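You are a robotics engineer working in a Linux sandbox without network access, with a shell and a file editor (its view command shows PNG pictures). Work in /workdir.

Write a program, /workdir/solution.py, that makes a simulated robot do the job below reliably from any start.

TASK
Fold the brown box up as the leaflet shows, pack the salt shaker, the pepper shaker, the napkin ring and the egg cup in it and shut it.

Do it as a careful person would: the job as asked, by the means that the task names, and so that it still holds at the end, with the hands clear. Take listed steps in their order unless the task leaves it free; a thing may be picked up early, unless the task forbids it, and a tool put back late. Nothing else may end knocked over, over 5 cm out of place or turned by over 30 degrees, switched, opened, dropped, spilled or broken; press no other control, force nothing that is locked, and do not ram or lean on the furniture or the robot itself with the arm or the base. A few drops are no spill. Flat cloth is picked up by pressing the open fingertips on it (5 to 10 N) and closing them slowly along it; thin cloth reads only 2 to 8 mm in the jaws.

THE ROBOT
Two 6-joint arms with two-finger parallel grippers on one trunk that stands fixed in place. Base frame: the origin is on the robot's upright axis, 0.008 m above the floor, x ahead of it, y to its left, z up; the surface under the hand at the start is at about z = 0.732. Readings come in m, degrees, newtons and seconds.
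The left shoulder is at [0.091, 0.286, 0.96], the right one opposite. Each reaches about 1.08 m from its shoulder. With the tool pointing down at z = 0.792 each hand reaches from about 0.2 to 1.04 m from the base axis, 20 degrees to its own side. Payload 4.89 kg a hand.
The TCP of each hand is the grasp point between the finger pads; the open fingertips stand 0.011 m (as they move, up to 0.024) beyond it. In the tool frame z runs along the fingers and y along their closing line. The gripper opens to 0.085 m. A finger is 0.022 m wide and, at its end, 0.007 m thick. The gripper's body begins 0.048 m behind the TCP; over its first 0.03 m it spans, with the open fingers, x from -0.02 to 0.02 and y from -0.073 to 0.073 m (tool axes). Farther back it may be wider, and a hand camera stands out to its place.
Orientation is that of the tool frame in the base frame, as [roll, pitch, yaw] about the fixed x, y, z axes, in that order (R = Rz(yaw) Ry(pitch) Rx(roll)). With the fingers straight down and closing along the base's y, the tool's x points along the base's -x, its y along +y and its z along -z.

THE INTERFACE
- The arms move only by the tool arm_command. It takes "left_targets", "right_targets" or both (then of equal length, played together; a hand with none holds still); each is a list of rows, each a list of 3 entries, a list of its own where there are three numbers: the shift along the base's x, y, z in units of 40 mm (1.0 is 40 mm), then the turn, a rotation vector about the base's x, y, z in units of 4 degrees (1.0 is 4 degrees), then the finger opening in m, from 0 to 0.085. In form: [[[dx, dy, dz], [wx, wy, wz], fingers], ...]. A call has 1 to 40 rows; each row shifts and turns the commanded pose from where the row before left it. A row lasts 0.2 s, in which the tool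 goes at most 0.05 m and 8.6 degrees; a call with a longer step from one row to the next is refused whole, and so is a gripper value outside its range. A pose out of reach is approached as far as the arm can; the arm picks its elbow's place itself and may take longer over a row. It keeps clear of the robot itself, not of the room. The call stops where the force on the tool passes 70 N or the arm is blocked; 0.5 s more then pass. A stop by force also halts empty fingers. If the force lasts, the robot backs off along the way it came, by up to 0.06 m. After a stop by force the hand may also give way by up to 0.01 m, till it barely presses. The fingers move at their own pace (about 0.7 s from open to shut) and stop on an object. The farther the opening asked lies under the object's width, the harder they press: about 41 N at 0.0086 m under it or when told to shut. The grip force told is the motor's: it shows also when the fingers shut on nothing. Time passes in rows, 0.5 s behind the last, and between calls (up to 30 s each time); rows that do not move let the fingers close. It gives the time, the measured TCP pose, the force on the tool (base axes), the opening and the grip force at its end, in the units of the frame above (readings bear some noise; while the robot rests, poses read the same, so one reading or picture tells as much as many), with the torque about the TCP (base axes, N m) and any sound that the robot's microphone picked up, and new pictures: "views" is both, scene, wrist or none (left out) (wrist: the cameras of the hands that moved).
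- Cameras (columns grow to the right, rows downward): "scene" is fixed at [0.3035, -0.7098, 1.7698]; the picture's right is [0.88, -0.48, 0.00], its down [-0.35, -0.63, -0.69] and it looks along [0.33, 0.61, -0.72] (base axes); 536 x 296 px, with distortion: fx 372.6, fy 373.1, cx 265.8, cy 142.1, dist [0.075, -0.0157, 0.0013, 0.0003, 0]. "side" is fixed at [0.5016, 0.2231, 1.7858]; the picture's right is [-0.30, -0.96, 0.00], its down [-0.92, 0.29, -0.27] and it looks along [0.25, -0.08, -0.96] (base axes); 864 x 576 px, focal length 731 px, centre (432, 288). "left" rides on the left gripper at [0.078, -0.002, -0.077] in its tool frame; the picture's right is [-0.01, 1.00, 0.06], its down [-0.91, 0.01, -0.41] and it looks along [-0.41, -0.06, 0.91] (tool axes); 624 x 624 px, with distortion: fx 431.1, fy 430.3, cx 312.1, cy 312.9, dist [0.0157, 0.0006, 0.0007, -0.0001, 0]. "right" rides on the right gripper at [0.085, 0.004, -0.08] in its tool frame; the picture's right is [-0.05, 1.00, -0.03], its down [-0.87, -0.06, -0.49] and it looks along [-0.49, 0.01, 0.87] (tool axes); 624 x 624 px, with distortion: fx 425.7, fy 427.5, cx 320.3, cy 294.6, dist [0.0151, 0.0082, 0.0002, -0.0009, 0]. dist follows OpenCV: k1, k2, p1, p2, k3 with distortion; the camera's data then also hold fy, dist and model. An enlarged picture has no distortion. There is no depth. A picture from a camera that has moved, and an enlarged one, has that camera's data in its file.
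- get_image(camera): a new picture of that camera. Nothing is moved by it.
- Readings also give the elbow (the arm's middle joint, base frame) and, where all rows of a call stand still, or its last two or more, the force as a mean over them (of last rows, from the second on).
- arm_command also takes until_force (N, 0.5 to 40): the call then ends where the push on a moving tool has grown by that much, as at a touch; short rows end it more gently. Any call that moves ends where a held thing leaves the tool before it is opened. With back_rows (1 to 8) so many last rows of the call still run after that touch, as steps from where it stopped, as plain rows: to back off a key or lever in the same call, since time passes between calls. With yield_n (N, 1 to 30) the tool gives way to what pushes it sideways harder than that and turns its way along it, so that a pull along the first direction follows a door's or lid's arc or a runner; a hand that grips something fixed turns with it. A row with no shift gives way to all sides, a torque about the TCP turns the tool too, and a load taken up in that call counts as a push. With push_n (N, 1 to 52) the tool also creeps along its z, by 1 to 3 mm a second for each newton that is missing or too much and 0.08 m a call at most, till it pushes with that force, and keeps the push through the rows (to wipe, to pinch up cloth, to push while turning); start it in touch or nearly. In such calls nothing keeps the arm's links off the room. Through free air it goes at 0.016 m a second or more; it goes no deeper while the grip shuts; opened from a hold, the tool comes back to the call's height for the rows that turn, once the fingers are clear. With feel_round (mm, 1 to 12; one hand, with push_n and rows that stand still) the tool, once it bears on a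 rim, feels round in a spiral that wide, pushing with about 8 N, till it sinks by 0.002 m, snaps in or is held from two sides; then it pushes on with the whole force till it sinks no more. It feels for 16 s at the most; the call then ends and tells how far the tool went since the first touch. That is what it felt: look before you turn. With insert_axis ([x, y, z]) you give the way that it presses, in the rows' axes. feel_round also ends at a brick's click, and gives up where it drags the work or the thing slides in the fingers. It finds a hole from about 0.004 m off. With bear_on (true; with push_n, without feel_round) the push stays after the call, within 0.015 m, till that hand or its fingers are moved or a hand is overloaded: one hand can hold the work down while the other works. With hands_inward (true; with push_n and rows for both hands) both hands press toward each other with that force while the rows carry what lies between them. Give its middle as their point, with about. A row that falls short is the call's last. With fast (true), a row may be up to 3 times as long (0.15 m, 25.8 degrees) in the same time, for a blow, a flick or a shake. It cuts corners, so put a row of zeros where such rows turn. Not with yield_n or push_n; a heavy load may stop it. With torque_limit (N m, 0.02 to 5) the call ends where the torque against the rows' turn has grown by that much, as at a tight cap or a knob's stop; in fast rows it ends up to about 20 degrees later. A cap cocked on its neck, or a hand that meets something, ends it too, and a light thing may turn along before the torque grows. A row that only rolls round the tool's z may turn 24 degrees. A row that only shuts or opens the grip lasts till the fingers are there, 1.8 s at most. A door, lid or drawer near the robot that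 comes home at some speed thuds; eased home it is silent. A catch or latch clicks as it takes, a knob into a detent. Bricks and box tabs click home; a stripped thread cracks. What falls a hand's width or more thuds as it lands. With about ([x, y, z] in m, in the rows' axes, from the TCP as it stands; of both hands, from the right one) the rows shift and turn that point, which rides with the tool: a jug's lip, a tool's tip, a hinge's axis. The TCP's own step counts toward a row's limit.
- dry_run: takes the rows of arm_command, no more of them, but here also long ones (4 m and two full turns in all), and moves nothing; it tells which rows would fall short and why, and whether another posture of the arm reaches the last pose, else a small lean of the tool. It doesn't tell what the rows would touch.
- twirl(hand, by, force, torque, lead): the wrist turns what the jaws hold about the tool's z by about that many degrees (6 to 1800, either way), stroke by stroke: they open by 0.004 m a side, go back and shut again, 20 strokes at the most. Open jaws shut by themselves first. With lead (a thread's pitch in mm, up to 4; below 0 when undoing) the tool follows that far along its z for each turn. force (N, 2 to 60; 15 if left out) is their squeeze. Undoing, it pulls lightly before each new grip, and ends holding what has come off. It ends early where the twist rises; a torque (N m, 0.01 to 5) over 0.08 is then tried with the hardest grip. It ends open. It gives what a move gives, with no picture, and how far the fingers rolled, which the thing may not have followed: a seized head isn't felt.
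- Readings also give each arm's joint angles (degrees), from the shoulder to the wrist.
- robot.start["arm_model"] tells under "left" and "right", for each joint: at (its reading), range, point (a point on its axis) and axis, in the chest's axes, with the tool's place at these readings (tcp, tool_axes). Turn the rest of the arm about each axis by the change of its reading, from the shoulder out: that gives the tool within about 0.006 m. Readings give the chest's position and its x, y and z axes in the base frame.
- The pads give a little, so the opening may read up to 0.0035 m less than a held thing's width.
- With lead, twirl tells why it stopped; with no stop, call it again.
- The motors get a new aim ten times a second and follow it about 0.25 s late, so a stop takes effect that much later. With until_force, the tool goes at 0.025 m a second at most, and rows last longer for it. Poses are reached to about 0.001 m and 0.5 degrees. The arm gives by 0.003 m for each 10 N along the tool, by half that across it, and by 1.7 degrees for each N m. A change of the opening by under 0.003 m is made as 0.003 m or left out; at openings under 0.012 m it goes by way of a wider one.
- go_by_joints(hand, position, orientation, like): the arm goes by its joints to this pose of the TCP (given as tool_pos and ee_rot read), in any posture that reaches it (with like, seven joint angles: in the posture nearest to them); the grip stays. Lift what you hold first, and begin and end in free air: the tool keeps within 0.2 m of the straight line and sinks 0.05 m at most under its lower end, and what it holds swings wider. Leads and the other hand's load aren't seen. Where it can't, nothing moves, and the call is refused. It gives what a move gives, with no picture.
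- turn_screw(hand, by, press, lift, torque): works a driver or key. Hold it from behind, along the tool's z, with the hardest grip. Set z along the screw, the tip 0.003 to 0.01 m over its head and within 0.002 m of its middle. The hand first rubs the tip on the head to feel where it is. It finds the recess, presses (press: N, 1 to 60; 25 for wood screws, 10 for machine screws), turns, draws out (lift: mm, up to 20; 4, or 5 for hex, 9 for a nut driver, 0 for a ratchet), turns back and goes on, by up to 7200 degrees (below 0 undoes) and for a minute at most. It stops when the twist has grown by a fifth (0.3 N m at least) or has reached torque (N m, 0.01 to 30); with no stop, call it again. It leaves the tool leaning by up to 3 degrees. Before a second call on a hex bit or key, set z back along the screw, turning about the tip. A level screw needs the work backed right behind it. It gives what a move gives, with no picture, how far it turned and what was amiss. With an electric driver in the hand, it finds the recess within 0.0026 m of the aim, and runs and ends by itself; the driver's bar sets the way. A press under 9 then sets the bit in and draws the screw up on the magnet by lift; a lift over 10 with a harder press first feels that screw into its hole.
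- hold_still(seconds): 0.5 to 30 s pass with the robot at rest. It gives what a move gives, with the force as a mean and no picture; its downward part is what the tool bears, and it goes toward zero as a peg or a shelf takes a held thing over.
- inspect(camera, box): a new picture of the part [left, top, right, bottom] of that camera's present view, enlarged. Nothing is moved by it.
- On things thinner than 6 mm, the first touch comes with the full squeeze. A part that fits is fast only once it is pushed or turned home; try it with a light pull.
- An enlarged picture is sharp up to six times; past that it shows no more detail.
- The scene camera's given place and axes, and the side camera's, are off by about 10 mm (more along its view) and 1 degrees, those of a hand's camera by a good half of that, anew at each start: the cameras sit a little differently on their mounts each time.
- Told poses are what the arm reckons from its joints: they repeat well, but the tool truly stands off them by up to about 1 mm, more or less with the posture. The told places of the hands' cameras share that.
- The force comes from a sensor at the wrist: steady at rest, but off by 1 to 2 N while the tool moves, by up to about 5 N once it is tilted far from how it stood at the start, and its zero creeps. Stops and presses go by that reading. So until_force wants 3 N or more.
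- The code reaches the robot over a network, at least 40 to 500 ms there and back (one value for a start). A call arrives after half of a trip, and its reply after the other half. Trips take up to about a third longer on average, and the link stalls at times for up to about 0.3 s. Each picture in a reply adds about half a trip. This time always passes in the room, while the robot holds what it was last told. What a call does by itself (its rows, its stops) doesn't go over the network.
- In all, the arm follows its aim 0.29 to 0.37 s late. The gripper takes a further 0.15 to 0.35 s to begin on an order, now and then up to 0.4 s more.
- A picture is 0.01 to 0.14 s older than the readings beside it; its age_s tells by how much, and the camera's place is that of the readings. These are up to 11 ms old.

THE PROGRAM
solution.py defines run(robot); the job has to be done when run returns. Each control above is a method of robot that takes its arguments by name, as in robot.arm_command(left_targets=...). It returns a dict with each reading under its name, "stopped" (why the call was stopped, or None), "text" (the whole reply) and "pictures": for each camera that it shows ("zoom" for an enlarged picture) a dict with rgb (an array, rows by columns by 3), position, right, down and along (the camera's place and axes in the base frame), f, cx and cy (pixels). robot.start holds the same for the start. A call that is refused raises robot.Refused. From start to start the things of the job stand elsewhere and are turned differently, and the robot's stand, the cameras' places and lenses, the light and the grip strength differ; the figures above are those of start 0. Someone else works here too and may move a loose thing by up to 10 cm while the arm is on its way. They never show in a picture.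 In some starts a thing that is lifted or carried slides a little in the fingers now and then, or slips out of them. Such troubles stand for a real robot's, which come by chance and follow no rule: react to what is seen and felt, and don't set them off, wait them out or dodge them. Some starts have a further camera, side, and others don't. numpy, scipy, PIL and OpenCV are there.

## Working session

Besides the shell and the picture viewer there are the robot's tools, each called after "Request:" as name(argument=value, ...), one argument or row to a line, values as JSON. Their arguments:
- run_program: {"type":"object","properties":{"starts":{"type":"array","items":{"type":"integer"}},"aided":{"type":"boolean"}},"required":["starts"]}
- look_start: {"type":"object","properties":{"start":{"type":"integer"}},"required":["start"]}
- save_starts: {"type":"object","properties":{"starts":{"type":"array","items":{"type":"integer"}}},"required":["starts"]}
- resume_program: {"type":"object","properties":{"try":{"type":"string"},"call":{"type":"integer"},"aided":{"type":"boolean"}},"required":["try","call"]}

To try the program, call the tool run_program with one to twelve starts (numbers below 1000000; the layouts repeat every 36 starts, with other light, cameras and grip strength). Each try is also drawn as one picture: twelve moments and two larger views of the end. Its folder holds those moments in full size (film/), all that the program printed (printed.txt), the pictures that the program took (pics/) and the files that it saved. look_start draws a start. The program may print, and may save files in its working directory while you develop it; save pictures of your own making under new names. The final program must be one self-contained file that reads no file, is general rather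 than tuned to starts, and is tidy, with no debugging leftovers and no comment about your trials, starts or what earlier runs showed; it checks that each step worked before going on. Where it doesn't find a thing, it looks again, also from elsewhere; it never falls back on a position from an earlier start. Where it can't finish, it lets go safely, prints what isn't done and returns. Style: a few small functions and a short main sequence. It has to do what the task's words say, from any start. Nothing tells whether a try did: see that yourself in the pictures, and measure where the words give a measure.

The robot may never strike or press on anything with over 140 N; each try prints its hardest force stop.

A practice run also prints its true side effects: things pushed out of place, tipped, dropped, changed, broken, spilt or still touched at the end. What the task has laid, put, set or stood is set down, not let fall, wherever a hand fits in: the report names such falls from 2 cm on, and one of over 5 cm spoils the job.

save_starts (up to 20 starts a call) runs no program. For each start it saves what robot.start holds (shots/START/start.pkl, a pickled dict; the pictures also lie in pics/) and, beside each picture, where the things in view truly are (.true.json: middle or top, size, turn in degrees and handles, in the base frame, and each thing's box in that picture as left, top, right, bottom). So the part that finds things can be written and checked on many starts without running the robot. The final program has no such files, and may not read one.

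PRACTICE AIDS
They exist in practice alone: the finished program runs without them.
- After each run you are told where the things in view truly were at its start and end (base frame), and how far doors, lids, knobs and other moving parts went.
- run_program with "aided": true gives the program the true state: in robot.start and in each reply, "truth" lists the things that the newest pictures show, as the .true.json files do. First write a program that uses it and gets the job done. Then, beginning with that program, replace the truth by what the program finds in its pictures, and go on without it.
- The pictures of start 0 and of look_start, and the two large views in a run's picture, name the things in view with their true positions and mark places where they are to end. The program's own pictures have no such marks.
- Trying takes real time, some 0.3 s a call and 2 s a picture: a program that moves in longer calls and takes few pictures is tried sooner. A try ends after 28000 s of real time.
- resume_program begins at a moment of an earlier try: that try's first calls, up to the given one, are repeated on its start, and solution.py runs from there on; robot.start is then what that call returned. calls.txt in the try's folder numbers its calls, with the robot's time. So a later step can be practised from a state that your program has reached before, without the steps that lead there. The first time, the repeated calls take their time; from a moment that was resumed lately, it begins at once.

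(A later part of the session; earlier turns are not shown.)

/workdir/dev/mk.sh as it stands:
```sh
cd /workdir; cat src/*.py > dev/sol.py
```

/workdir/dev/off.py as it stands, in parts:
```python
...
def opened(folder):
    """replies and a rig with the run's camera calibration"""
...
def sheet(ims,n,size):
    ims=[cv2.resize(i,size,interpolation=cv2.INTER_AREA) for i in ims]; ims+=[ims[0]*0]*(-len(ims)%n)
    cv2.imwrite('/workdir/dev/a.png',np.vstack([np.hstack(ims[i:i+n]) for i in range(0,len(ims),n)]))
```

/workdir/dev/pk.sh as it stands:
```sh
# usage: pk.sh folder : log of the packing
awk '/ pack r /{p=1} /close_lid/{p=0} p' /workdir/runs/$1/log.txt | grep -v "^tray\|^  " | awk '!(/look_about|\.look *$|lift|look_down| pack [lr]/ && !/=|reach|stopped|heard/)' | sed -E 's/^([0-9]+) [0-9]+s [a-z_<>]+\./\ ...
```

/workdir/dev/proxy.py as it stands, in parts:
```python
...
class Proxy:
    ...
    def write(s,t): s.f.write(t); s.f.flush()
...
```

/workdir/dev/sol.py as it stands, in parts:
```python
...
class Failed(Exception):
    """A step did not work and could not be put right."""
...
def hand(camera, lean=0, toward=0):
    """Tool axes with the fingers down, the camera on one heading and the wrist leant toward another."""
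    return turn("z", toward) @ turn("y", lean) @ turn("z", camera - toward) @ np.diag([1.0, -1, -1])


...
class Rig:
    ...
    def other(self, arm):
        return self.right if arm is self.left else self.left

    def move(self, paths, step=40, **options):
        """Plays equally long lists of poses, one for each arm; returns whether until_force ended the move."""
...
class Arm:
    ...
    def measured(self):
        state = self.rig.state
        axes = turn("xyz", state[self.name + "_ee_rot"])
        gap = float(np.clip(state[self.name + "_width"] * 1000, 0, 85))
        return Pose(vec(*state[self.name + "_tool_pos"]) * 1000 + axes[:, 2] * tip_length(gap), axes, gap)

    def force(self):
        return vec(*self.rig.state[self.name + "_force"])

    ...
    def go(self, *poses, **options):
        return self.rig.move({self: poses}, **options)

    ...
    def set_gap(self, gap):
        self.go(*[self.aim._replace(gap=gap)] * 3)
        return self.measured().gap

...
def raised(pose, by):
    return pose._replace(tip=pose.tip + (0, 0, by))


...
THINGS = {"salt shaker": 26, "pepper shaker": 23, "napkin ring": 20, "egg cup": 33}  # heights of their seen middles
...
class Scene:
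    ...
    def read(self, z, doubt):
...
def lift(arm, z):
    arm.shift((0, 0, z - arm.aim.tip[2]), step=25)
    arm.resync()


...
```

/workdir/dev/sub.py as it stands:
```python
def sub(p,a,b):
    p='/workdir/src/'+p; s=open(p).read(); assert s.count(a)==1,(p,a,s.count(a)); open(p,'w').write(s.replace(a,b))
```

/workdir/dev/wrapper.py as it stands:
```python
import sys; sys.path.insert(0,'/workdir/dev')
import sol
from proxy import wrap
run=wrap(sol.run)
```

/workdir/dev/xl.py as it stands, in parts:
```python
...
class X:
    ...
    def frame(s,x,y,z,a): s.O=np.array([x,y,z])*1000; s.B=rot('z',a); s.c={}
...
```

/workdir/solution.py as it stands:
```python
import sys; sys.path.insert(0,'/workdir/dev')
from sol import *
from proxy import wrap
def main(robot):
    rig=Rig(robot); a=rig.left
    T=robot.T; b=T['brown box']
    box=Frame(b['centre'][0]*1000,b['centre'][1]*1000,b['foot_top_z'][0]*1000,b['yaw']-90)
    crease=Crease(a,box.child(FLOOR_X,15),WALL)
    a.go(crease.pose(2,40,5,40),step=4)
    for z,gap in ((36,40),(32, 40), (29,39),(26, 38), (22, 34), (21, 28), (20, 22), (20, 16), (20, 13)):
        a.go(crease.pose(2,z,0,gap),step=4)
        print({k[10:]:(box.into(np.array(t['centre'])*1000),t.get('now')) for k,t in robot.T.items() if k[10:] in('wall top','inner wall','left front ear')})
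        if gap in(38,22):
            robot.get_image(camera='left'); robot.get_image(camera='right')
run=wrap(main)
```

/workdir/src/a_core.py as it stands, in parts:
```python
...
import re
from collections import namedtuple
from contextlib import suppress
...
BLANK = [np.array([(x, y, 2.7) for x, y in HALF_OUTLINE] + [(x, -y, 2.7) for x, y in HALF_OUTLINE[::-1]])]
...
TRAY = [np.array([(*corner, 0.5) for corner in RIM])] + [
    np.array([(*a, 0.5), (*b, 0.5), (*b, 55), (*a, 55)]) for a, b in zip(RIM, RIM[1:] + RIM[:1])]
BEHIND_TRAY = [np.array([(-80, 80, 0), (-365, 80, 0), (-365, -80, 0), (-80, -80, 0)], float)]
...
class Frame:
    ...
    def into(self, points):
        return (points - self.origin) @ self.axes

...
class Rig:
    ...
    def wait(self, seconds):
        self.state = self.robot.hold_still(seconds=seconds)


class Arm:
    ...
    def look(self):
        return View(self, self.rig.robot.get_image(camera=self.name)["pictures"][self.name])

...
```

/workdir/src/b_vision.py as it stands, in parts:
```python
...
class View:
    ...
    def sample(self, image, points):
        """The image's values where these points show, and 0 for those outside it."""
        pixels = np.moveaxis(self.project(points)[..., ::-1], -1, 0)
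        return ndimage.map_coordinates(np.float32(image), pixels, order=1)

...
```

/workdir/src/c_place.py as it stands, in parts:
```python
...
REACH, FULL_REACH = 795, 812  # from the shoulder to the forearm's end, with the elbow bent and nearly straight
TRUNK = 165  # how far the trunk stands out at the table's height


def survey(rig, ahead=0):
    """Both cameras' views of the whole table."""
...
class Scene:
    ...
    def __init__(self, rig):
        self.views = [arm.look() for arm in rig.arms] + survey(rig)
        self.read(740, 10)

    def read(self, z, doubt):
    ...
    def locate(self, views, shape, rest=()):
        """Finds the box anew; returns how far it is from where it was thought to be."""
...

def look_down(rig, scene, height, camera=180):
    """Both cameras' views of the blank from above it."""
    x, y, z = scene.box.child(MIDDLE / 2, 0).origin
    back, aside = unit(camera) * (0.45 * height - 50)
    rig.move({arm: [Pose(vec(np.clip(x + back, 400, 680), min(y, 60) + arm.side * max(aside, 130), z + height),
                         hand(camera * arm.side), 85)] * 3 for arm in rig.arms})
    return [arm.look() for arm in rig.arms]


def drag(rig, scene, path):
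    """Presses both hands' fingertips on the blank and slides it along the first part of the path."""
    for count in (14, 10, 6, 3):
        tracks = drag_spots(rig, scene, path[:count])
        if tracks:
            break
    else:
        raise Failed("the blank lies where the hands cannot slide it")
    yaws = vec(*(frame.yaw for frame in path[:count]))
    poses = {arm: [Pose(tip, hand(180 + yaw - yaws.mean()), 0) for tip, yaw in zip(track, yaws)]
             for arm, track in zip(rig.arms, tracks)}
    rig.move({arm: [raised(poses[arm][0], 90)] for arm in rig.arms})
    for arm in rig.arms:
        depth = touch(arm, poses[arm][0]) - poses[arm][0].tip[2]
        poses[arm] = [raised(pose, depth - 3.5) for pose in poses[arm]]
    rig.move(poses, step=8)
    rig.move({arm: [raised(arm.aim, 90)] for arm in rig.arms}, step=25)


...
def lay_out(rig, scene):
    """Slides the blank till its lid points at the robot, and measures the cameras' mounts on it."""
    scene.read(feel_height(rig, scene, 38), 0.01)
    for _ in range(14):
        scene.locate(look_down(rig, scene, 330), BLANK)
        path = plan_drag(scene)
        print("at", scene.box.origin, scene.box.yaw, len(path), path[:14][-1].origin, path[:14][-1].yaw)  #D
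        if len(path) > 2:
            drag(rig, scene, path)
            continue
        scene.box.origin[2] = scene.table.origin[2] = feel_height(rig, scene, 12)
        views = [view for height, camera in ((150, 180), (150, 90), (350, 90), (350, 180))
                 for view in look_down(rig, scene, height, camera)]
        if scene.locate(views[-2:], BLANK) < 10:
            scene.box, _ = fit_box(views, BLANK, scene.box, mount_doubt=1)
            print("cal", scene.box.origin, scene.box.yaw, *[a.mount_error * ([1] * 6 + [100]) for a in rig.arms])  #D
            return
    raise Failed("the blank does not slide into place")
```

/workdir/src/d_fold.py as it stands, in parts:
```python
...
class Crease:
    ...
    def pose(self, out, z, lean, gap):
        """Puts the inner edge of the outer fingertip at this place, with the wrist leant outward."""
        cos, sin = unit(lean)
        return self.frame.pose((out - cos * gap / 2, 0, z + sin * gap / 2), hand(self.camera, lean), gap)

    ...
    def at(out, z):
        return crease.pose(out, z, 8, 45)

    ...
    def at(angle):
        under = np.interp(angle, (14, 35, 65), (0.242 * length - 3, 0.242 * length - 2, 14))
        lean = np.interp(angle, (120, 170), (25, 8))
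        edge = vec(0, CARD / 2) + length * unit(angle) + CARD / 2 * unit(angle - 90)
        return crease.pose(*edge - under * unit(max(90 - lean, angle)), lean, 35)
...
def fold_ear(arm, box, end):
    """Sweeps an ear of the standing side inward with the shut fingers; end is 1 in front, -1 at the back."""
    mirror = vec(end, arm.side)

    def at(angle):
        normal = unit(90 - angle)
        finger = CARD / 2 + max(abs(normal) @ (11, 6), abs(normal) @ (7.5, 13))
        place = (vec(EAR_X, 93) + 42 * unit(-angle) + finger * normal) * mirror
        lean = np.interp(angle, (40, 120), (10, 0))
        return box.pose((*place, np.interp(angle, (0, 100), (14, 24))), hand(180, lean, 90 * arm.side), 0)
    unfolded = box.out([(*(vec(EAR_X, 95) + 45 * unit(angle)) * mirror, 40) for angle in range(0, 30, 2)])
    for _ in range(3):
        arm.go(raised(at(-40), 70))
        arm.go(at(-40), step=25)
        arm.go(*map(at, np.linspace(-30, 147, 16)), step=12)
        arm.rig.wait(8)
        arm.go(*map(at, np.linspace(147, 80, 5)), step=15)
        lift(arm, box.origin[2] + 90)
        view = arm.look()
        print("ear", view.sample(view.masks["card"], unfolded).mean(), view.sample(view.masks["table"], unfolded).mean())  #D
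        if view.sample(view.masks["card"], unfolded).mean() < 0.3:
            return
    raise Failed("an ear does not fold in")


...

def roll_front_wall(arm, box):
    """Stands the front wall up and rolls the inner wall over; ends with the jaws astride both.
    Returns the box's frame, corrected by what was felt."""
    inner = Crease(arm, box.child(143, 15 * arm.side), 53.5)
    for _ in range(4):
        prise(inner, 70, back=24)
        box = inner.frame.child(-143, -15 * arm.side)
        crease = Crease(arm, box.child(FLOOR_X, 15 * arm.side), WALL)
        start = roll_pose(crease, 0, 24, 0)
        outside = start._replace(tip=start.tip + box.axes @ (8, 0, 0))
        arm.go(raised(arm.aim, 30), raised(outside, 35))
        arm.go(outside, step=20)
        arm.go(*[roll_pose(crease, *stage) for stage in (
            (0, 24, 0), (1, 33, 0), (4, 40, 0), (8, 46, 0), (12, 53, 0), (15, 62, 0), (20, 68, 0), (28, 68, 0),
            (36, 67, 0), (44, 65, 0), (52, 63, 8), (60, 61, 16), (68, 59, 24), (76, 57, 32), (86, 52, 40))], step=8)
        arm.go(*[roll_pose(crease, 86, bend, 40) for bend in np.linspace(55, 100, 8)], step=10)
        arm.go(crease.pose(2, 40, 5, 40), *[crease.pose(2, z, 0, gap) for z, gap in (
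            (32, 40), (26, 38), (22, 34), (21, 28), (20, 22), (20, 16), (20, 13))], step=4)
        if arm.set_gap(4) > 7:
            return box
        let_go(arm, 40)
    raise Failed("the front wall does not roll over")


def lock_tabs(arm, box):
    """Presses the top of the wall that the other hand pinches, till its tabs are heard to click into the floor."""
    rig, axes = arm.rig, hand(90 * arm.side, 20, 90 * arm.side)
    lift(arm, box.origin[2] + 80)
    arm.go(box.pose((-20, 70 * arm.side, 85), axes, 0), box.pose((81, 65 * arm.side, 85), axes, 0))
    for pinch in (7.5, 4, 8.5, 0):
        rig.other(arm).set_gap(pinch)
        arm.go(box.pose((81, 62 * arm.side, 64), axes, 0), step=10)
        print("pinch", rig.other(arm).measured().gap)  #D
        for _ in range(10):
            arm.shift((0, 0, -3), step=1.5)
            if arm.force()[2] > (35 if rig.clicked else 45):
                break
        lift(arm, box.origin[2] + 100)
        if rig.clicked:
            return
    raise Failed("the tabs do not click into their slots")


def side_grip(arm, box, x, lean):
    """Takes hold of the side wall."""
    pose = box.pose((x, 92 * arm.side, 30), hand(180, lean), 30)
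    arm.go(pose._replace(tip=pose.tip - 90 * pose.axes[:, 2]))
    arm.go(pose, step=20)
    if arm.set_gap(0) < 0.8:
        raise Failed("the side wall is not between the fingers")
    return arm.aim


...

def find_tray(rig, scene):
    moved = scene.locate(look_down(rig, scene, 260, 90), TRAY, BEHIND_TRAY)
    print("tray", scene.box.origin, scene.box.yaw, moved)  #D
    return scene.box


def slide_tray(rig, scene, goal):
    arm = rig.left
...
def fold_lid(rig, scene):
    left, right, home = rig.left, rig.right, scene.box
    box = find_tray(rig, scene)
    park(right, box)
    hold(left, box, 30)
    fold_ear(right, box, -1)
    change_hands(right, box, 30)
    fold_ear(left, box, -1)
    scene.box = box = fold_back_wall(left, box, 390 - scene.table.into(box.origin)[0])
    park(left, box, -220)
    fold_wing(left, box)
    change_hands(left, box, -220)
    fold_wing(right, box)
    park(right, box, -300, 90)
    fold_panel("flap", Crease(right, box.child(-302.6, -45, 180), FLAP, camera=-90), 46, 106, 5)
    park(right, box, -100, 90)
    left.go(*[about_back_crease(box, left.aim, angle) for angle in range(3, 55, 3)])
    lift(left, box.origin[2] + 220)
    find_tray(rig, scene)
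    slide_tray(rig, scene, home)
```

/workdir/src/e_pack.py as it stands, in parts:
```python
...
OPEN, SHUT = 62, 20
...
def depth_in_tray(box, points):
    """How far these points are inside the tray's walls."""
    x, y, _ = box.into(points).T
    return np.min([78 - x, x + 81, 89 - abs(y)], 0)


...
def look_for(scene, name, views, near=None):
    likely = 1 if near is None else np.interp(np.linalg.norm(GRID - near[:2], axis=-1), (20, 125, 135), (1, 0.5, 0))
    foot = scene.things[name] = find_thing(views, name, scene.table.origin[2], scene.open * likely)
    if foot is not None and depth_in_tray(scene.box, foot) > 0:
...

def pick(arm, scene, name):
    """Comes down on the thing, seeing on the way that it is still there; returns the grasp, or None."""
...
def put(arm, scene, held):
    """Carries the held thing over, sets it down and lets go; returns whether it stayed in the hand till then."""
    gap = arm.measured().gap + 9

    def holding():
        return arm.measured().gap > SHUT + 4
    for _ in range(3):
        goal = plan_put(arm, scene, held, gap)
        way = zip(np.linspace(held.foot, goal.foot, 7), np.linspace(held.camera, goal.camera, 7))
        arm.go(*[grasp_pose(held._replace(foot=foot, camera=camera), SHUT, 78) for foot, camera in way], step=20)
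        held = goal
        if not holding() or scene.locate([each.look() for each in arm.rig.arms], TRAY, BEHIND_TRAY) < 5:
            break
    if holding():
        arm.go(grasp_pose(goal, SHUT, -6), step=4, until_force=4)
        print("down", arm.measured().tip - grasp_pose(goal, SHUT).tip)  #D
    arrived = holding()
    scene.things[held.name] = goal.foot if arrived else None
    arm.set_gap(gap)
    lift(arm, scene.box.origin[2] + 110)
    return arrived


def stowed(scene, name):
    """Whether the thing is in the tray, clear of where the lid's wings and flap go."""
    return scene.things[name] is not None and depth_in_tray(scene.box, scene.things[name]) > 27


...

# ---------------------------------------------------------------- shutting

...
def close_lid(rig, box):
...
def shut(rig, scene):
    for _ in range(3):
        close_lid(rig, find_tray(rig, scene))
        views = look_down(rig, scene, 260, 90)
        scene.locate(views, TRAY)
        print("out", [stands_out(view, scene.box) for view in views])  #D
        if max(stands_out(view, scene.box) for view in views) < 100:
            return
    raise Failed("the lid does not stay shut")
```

View /workdir/dev/a.png

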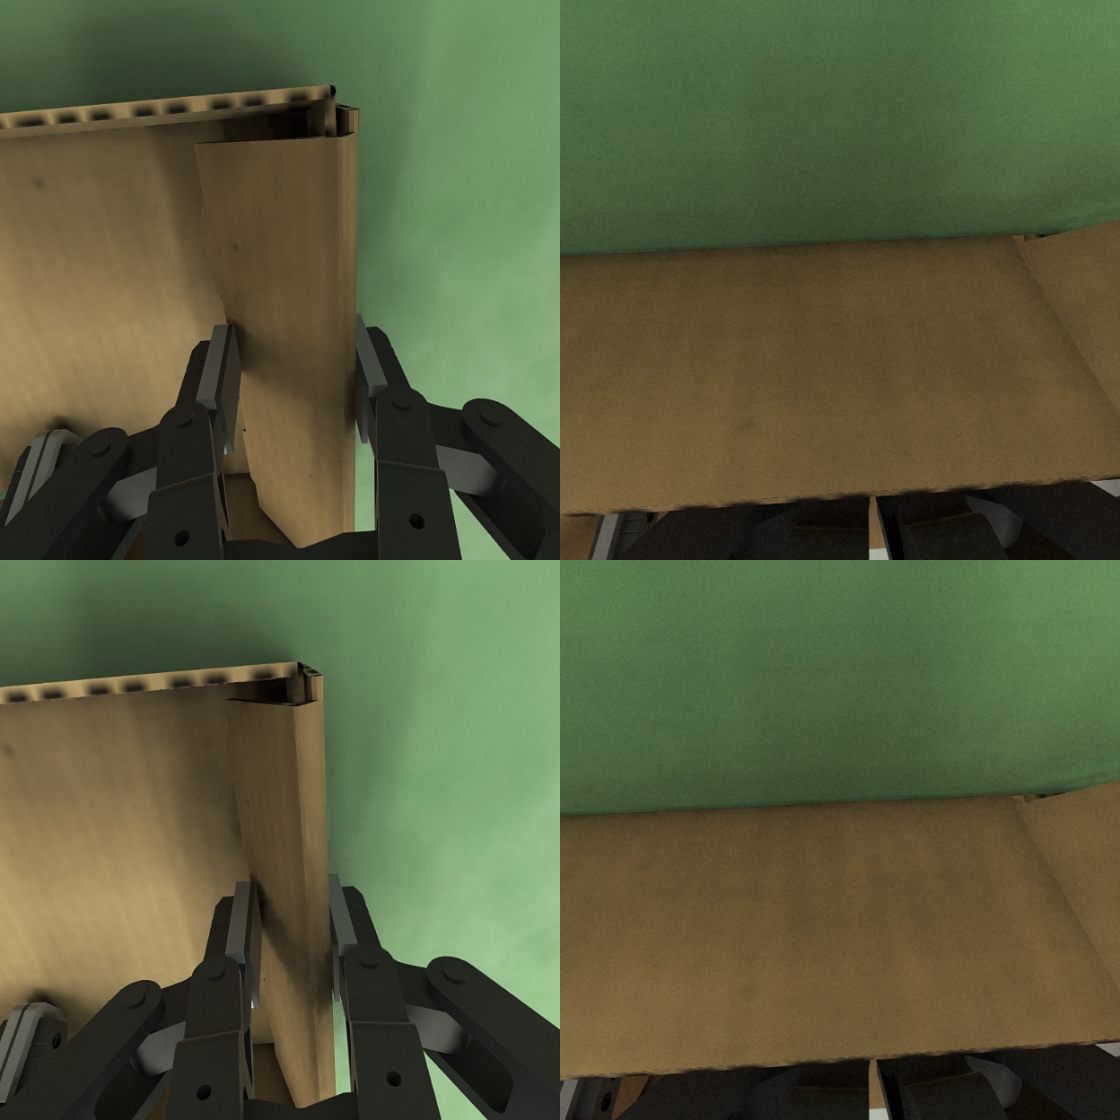

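```bash
cd /workdir/dev && cat > e.py <<'E'
from sub import sub
sub('d_fold.py','''def roll_front_wall(arm, box):''','''def pinch_walls(crease):
    """Folds the inner wall down between the jaws; where its tabs catch on the floor, draws them up over it.
    Returns whether both walls are in the jaws."""
    arm = crease.arm
    for z, gap in ((40, 40), (36, 40), (32, 40), (29, 40), (26, 37), (22, 34), (21, 28), (20, 22), (20, 16), (20, 13)):
        arm.go(crease.pose(2, z, 0, gap), step=3)
    arm.set_gap(0)
    astride = arm.aim
    for rise in [*range(4, 25, 4), 0] * 3:
        tip, _, gap = arm.measured()
        if gap < 11.5 or tip[2] > arm.aim.tip[2] + 8:
            break
        arm.go(astride._replace(tip=astride.tip + crease.frame.axes @ (rise / 3, 0, rise)), step=2)
    arm.go(astride, step=3)
    return arm.measured().gap > 7


def roll_front_wall(arm, box):''')
sub('d_fold.py','''        arm.go(crease.pose(2, 40, 5, 40), *[crease.pose(2, z, 0, gap) for z, gap in (
            (32, 40), (26, 38), (22, 34), (21, 28), (20, 22), (20, 16), (20, 13))], step=4)
        if arm.set_gap(4) > 7:
''','''        if pinch_walls(crease):
''')
s=open('../src/d_fold.py').read()
a=s.index('def lock_tabs'); b=s.index('def side_grip')
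s=s[:a]+'''def lock_tabs(arm, box):
    """Presses the top of the wall that the other hand pinches, till its tabs are heard to click into the floor."""
    rig, pincher, axes = arm.rig, arm.rig.other(arm), hand(90 * arm.side, 20, 90 * arm.side)
    astride = pincher.aim._replace(gap=13)
    lift(arm, box.origin[2] + 80)
    arm.go(box.pose((-20, 70 * arm.side, 85), axes, 0), box.pose((81, 65 * arm.side, 85), axes, 0))
    for pinch in (7.5, 4, 8.5, 0):
        pincher.set_gap(pinch)
        arm.go(box.pose((81, 62 * arm.side, 64), axes, 0), step=10)
        print("pinch", pincher.measured().gap)  #D
        with suppress(Failed):
            for _ in range(10):
                rig.move({arm: [raised(arm.aim, -3)], pincher: [raised(pincher.aim, -1.2)]}, step=1.5)
                if arm.force()[2] > (30 if rig.clicked else 43):
                    break
        lift(arm, box.origin[2] + 100)
        if rig.clicked:
            return
        pincher.set_gap(13)
        pincher.go(astride, step=3)
    raise Failed("the tabs do not click into their slots")


'''+s[b:]
open('../src/d_fold.py','w').write(s)
E
python e.py; sh mk.sh; cd /workdir; cp dev/wrapper.py solution.py; for s in 110 31; do echo == $s; sh dev/pk.sh 039_start$s | cut -c1-150 | grep -v "^seen\|put l\|pick l" ; done
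```

```text
== 110
== 31
```

```bash
cd /workdir; cat > dev/pk.sh <<'E'
# usage: pk.sh folder : short log of the packing and shutting
awk '/^packed/{p=1} p' /workdir/runs/$1/log.txt | grep -E "^(pick|put|down|out|Stopped)|seen None|heard|stopped|reach|keeps|(pick|look).* (salt|pepper|napkin|egg)=" | sed -E 's/^([0-9]+) [0-9]+s [a-z_<>]+\./\1 /; s/-0([, ])/0\1/g; s/ F0,0,0//; s/; the commanded.*//; s/(\.[0-9])[0-9]+/\1/g; s/np.float32//g; s/  +/ /g' | cut -c1-150
E
for s in 110 31 13; do echo == $s; sh dev/pk.sh 039_start$s ; done; grep -h "^out" runs/039*/log.txt; grep -l "keeps\|reach" runs/039*/log.txt
```

```text
== 110
pick salt shaker [893.1 404.4 747.5] 110 5 13.0
put [22. 35. 3.2] (140, 5) 5.8
290 put l 640,114,841.9 w20 F-1,1,-1 brown=564,11,749,89,0 salt=612,140,766,-90,94 bw=26 stopped in row 24 (left hand): the held thing left the tool
pick salt shaker [612.6 142.5 747.5] 90 0 14.1
317 set_gap l 613,143,763.6 w38 F-1,0,0 salt=613,142,767,-93,91 
put [ 22. -35. 3.2] (90, 0) 6.0
318 put l 607,104,841.0 w20 F-1,1,-1 salt=513,137,767,-78,88 stopped in row 7 (left hand): the held thing left the tool
pick salt shaker [516.7 140.5 747.5] 270 5 12.8
345 set_gap l 515,138,763.4 w38 F-1,1,-1 salt=515,135,767,-86,93 
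put [ 22. -35. 3.2] (300, 5) 5.8
down [ 1. -0.3 1.2]
pick pepper shaker [782.4 358.6 747.5] 180 0 15.0
put [22. 35. 3.2] (140, 0) 5.8
down [ 0.5 -2.9 0.8]
pick napkin ring [536.5 352.6 747.5] 180 0 15.0
381 set_gap l 540,355,759.4 w41 F-1,1,-1 napkin=535,355,766,80,0 
put [-38. -35. 3.2] (210, 0) 3.0
down [ 1. 0.6 -1.7]
pick egg cup [735. 473.5 747.5] 110 15 10.5
pick egg cup [750.4 489.6 747.5] 100 20 9.2
408 set_gap l 750,492,768.9 w43 F-2,2,0 egg=750,489,768,-114,0 
put [-38. 35. 3.2] (130, 20) 5.8
down [-0.3 -1.2 -0.9]
out [(0.0), (0.0)]
== 31
pick salt shaker [964.2 282.4 744.9] 50 10 11.2
303 set_gap l 970,287,760.4 w40 salt=969,286,766,9,0 
put [22. 35. 3.2] (50, 10) 6.0
down [ 1. -0.6 0.2]
pick pepper shaker [761.1 301.6 744.9] 180 0 15.0
put [ 22. -35. 3.2] (220, 0) 5.8
down [ 1. -0.1 -1. ]
pick napkin ring [794.4 420.6 744.9] 100 25 7.9
339 set_gap l 794,425,758.5 w45 napkin=795,422,764,111,0 
put [-38. 35. 3.2] (140, 25) 5.8
down [ 1.1 -0.9 -0. ]
pick egg cup [846.2 261.6 744.9] 180 0 15.0
353 pick l 847,263,807.8 w62 F-1,0,0 egg=800,211,766,-30,0 
354 look egg=782,190,766,-30,0 
seen None
pick egg cup [782.1 189.7 745. ] 180 0 15.0
380 set_gap l 782,192,766.5 w44 egg=782,192,768,-31,0 
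put [-38. -35. 3.2] (180, 0) 6.0
down [-0.8 0.3 -0.7]
out [(0.0), (0.0)]
== 13
pick salt shaker [996.4 144. 732.2] 330 20 5.9
299 set_gap l 998,143,748.2 w39 salt=995,145,752,99,0 
put [ 22. -35. 3.2] (310, 20) 5.9
down [-2.1 -0.3 0.3]
pick pepper shaker [972.3 217. 732.2] 30 15 9.7
put [22. 35. 3.2] (30, 15) 6.0
down [ 0.4 -0.8 1.3]
pick napkin ring [850.7 269.4 732.2] 90 10 11.6
335 set_gap l 856,270,743.8 w43 F1,-1,-1 napkin=856,273,748,125,0 
put [-38. 35. 3.2] (140, 10) 4.8
down [ 0.9 -0.6 0.9]
pick egg cup [705.5 284.9 732.2] 90 5 12.8
353 set_gap l 709,287,753.1 w42 F0,0,-1 egg=709,287,753,-169,0 
put [-38. -35. 3.2] (130, 5) 5.8
down [ 0.5 -1. -0.8]
out [(0.0), (0.0)]
out [np.float32(0.0), np.float32(0.0)]
out [np.float32(0.0), np.float32(0.0)]
out [np.float32(0.0), np.float32(0.0)]
out [np.float32(0.0), np.float32(0.0)]
out [np.float32(0.0), np.float32(0.0)]
out [np.float32(0.0), np.float32(0.0)]
out [np.float32(0.0), np.float32(0.0)]
```

```bash
cd /workdir/dev && cat > e.py <<'E'
from sub import sub
sub('a_core.py','from collections import namedtuple','from collections import Counter, namedtuple')
sub('c_place.py','''        self.read(740, 10)
''','''        try:
            self.read(ROUGH_TABLE_HEIGHT, 10)
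        except Failed:
            self.views += survey(rig, 60)
            self.read(ROUGH_TABLE_HEIGHT, 10)
''')
sub('c_place.py','''TRUNK = 165  # how far the trunk stands out at the table's height
''','''TRUNK = 165  # how far the trunk stands out at the table's height
ROUGH_TABLE_HEIGHT = 740  # where the search for it by camera and touch begins
''')
sub('c_place.py','''    """Both cameras' views of the blank from above it."""''','''    """Both cameras' views of the box from above it."""''')
sub('c_place.py','''def drag(rig, scene, path):''','''def find_box(rig, scene, shape=TRAY, rest=BEHIND_TRAY, height=260, camera=90):
    """Finds the box from above, if need be after a search of the whole table. Returns the views."""
    views = look_down(rig, scene, height, camera)
    try:
        scene.locate(views, shape, rest)
    except Failed:
        scene.locate(survey(rig), shape, rest)
        views = look_down(rig, scene, height, camera)
        scene.locate(views, shape, rest)
    print("tray", scene.box.origin, scene.box.yaw)  #D
    return views


def drag(rig, scene, path):''')
sub('c_place.py','''        scene.locate(look_down(rig, scene, 330), BLANK)
''','''        find_box(rig, scene, BLANK, (), 330, 180)
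''')
sub('c_place.py','def look_down(rig, scene, height, camera=180):','def look_down(rig, scene, height, camera):')
sub('d_fold.py','''def find_tray(rig, scene):
    moved = scene.locate(look_down(rig, scene, 260, 90), TRAY, BEHIND_TRAY)
    print("tray", scene.box.origin, scene.box.yaw, moved)  #D
    return scene.box


''','')
sub('d_fold.py','''    box = find_tray(rig, scene)
''','''    find_box(rig, scene)
    box = scene.box
''')
sub('d_fold.py','''    find_tray(rig, scene)
''','''    find_box(rig, scene)
''')
sub('d_fold.py','''    arm.rig.wait(8)
    arm.go(*[at(angle, 1) for angle in np.linspace(90, 25, 12)])
''','''    arm.rig.wait(8)
    if arm.measured().gap < 0.8:
        raise Failed("the tray slipped out of the fingers")
    arm.go(*[at(angle, 1) for angle in np.linspace(90, 25, 12)])
''')
sub('e_pack.py','''        close_lid(rig, find_tray(rig, scene))
        views = look_down(rig, scene, 260, 90)
        scene.locate(views, TRAY)
''','''        close_lid(rig, scene.box)
        views = find_box(rig, scene, rest=())
''')
sub('e_pack.py','''        held = goal
        if not holding() or scene.locate([each.look() for each in arm.rig.arms], TRAY, BEHIND_TRAY) < 5:
            break
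''','''        held, tray_moved = goal, False
        with suppress(Failed):
            tray_moved = scene.locate([each.look() for each in arm.rig.arms], TRAY, BEHIND_TRAY) > 5
        if not (holding() and tray_moved):
            break
''')
s=open('../src/e_pack.py').read()
a=s.index('def stowed'); b=s.index('# ---------------------------------------------------------------- shutting')
s=s[:a]+'''def stowed(scene, name, tries):
    """Whether the thing is in the tray and, unless that was tried for often, clear of where the wings go."""
    foot = scene.things[name]
    return foot is not None and depth_in_tray(scene.box, foot) > (27 if tries < 5 else 0)


def pack(rig, scene):
    arm, packed, tries = rig.left, [], Counter()
    while True:
        views = find_box(rig, scene)
        for name in packed:
            look_for(scene, name, views, scene.box.origin)
        packed = [name for name in packed if stowed(scene, name, tries[name])]
        print("packed", [scene.box.into(scene.things[name])[:2] for name in packed])  #D
        if len(packed) == len(THINGS):
            return
        name = next(name for name in THINGS if name not in packed)
        tries[name] += 1
        if tries[name] > 9:
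            raise Failed(f"the {name} could not be packed")
        if scene.things[name] is None:
            views += survey(rig, 40 * (tries[name] % 3 - 1))
            for other in THINGS.keys() - packed:
                look_for(scene, other, views)
        ready = scene.box.pose((0, 150, 180), hand(180), OPEN)
        rig.move({arm: [ready], rig.right: [scene.box.pose((0, -330, 330), hand(-90), 85)]})
        held = scene.things[name] is not None and pick(arm, scene, name)
        if held and put(arm, scene, held) or tries[name] >= 5:
            packed.append(name)
        arm.go(ready)


'''+s[b:]
open('../src/e_pack.py','w').write(s)
E
python e.py; sh mk.sh; cd /workdir/dev; cat > t14.py <<'E'
from off import *
ims=[]
for s in (9,10,0,13,23,31,126,109,143):
    R,rig,view,z=opened('039_start%d'%s)
    best=max(rig.scene.views,key=lambda v:(v.sample(np.ones((624,624)),np.array([(x,y,h) for x in(1000,1100) for y in(-200,-100,0,100,200) for h in(760,850,950)],float))).sum())
    ims.append(best.picture['rgb'][:330,:,::-1])
sheet(ims,3,(500,265))
E
python t14.py
```

```text
(no output)
```

View /workdir/dev/a.png

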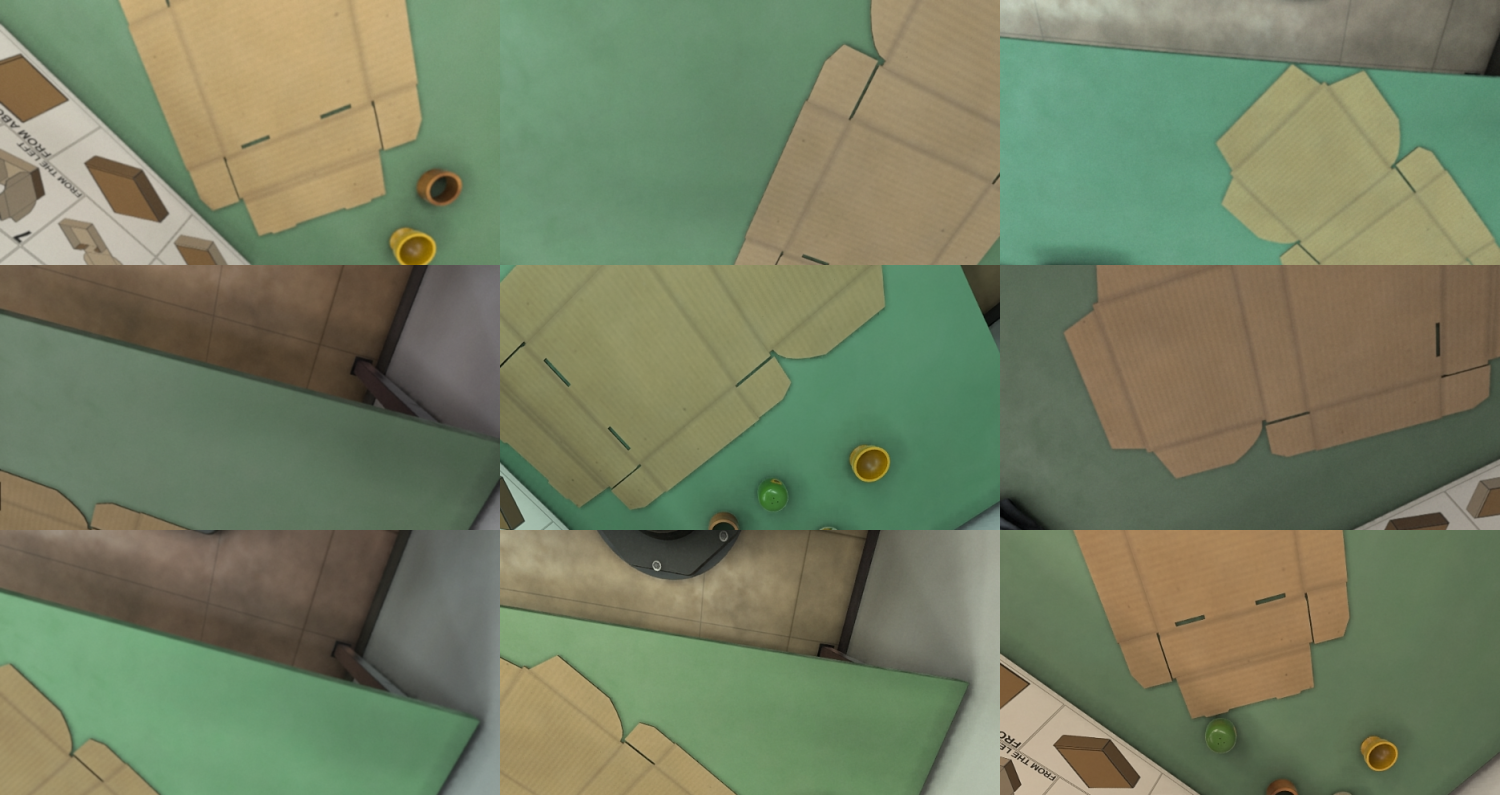

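```bash
cd /workdir/dev; cat > t14.py <<'E'
from off import *
ims=[cv2.imread(sorted(glob.glob(f'../runs/039_start{s}/film/*'))[-1]) for s in (9,13,23,31,126,110)]
print(ims[0].shape)
sheet(ims,2,(700,int(700*ims[0].shape[0]/ims[0].shape[1])))
E
python t14.py
```

```text
(400, 640, 3)
```

View /workdir/dev/a.png

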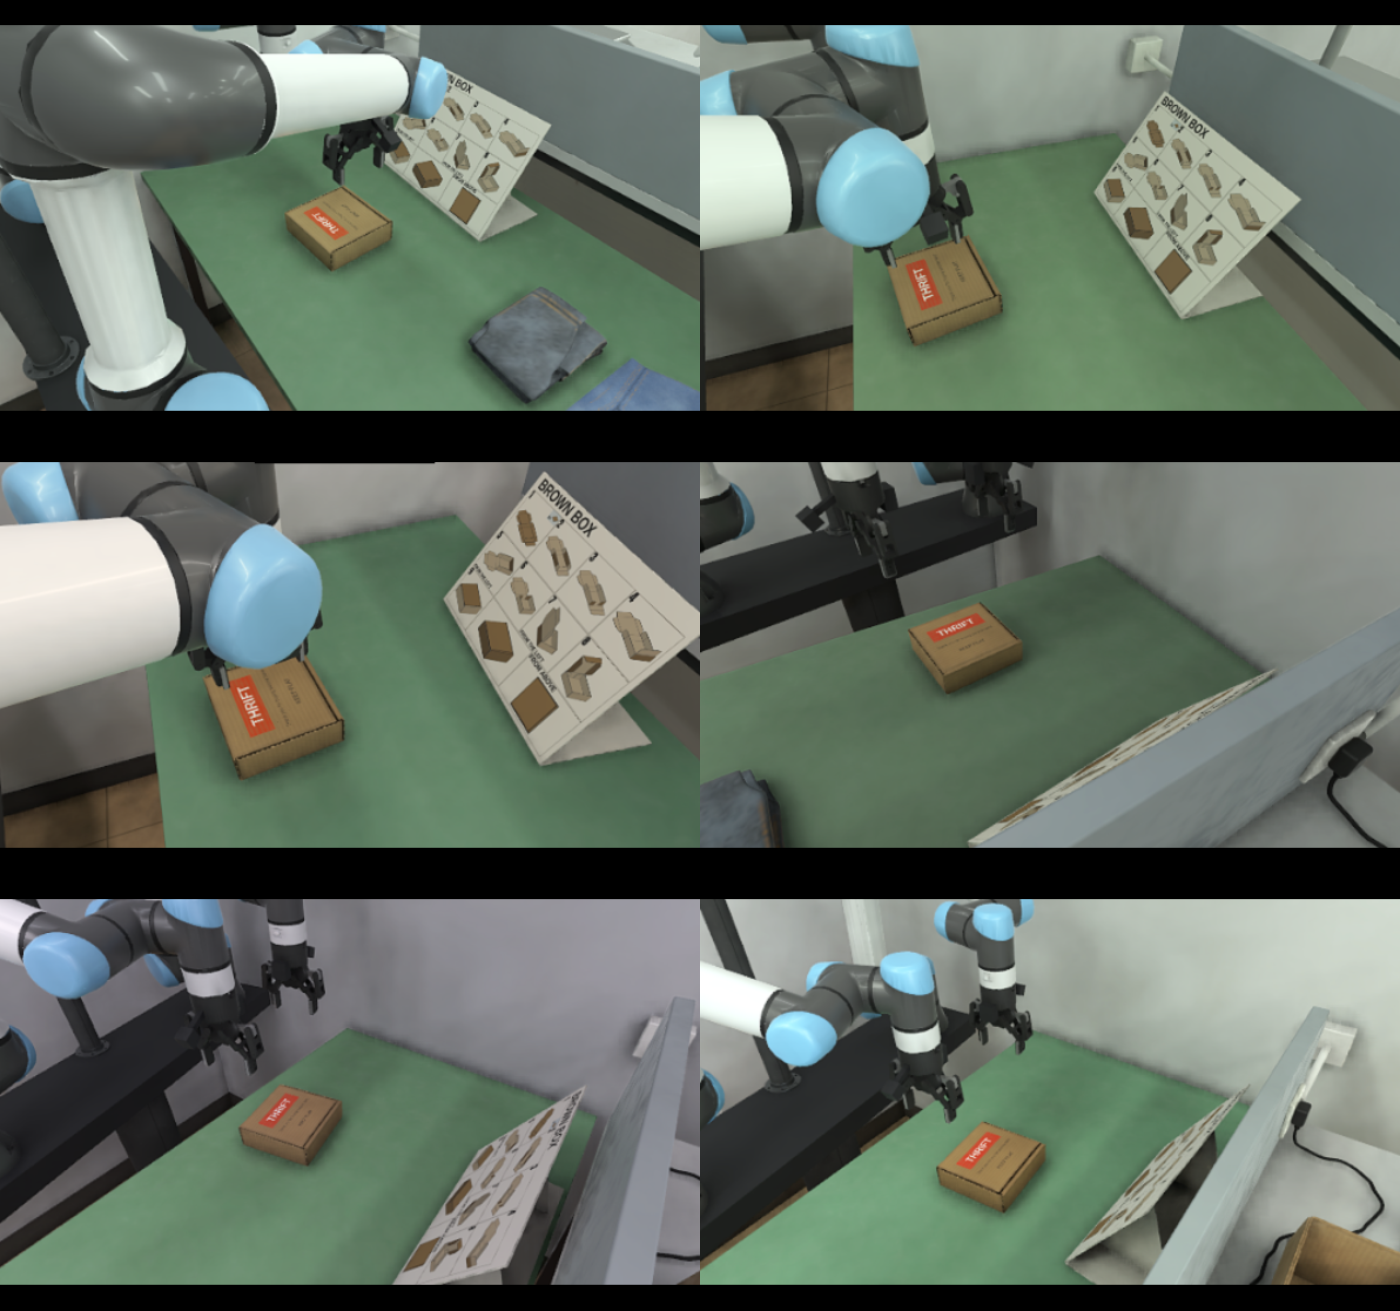

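```bash
cd /workdir
cd dev; python -c "import sol"
```

```text
(no output)
```

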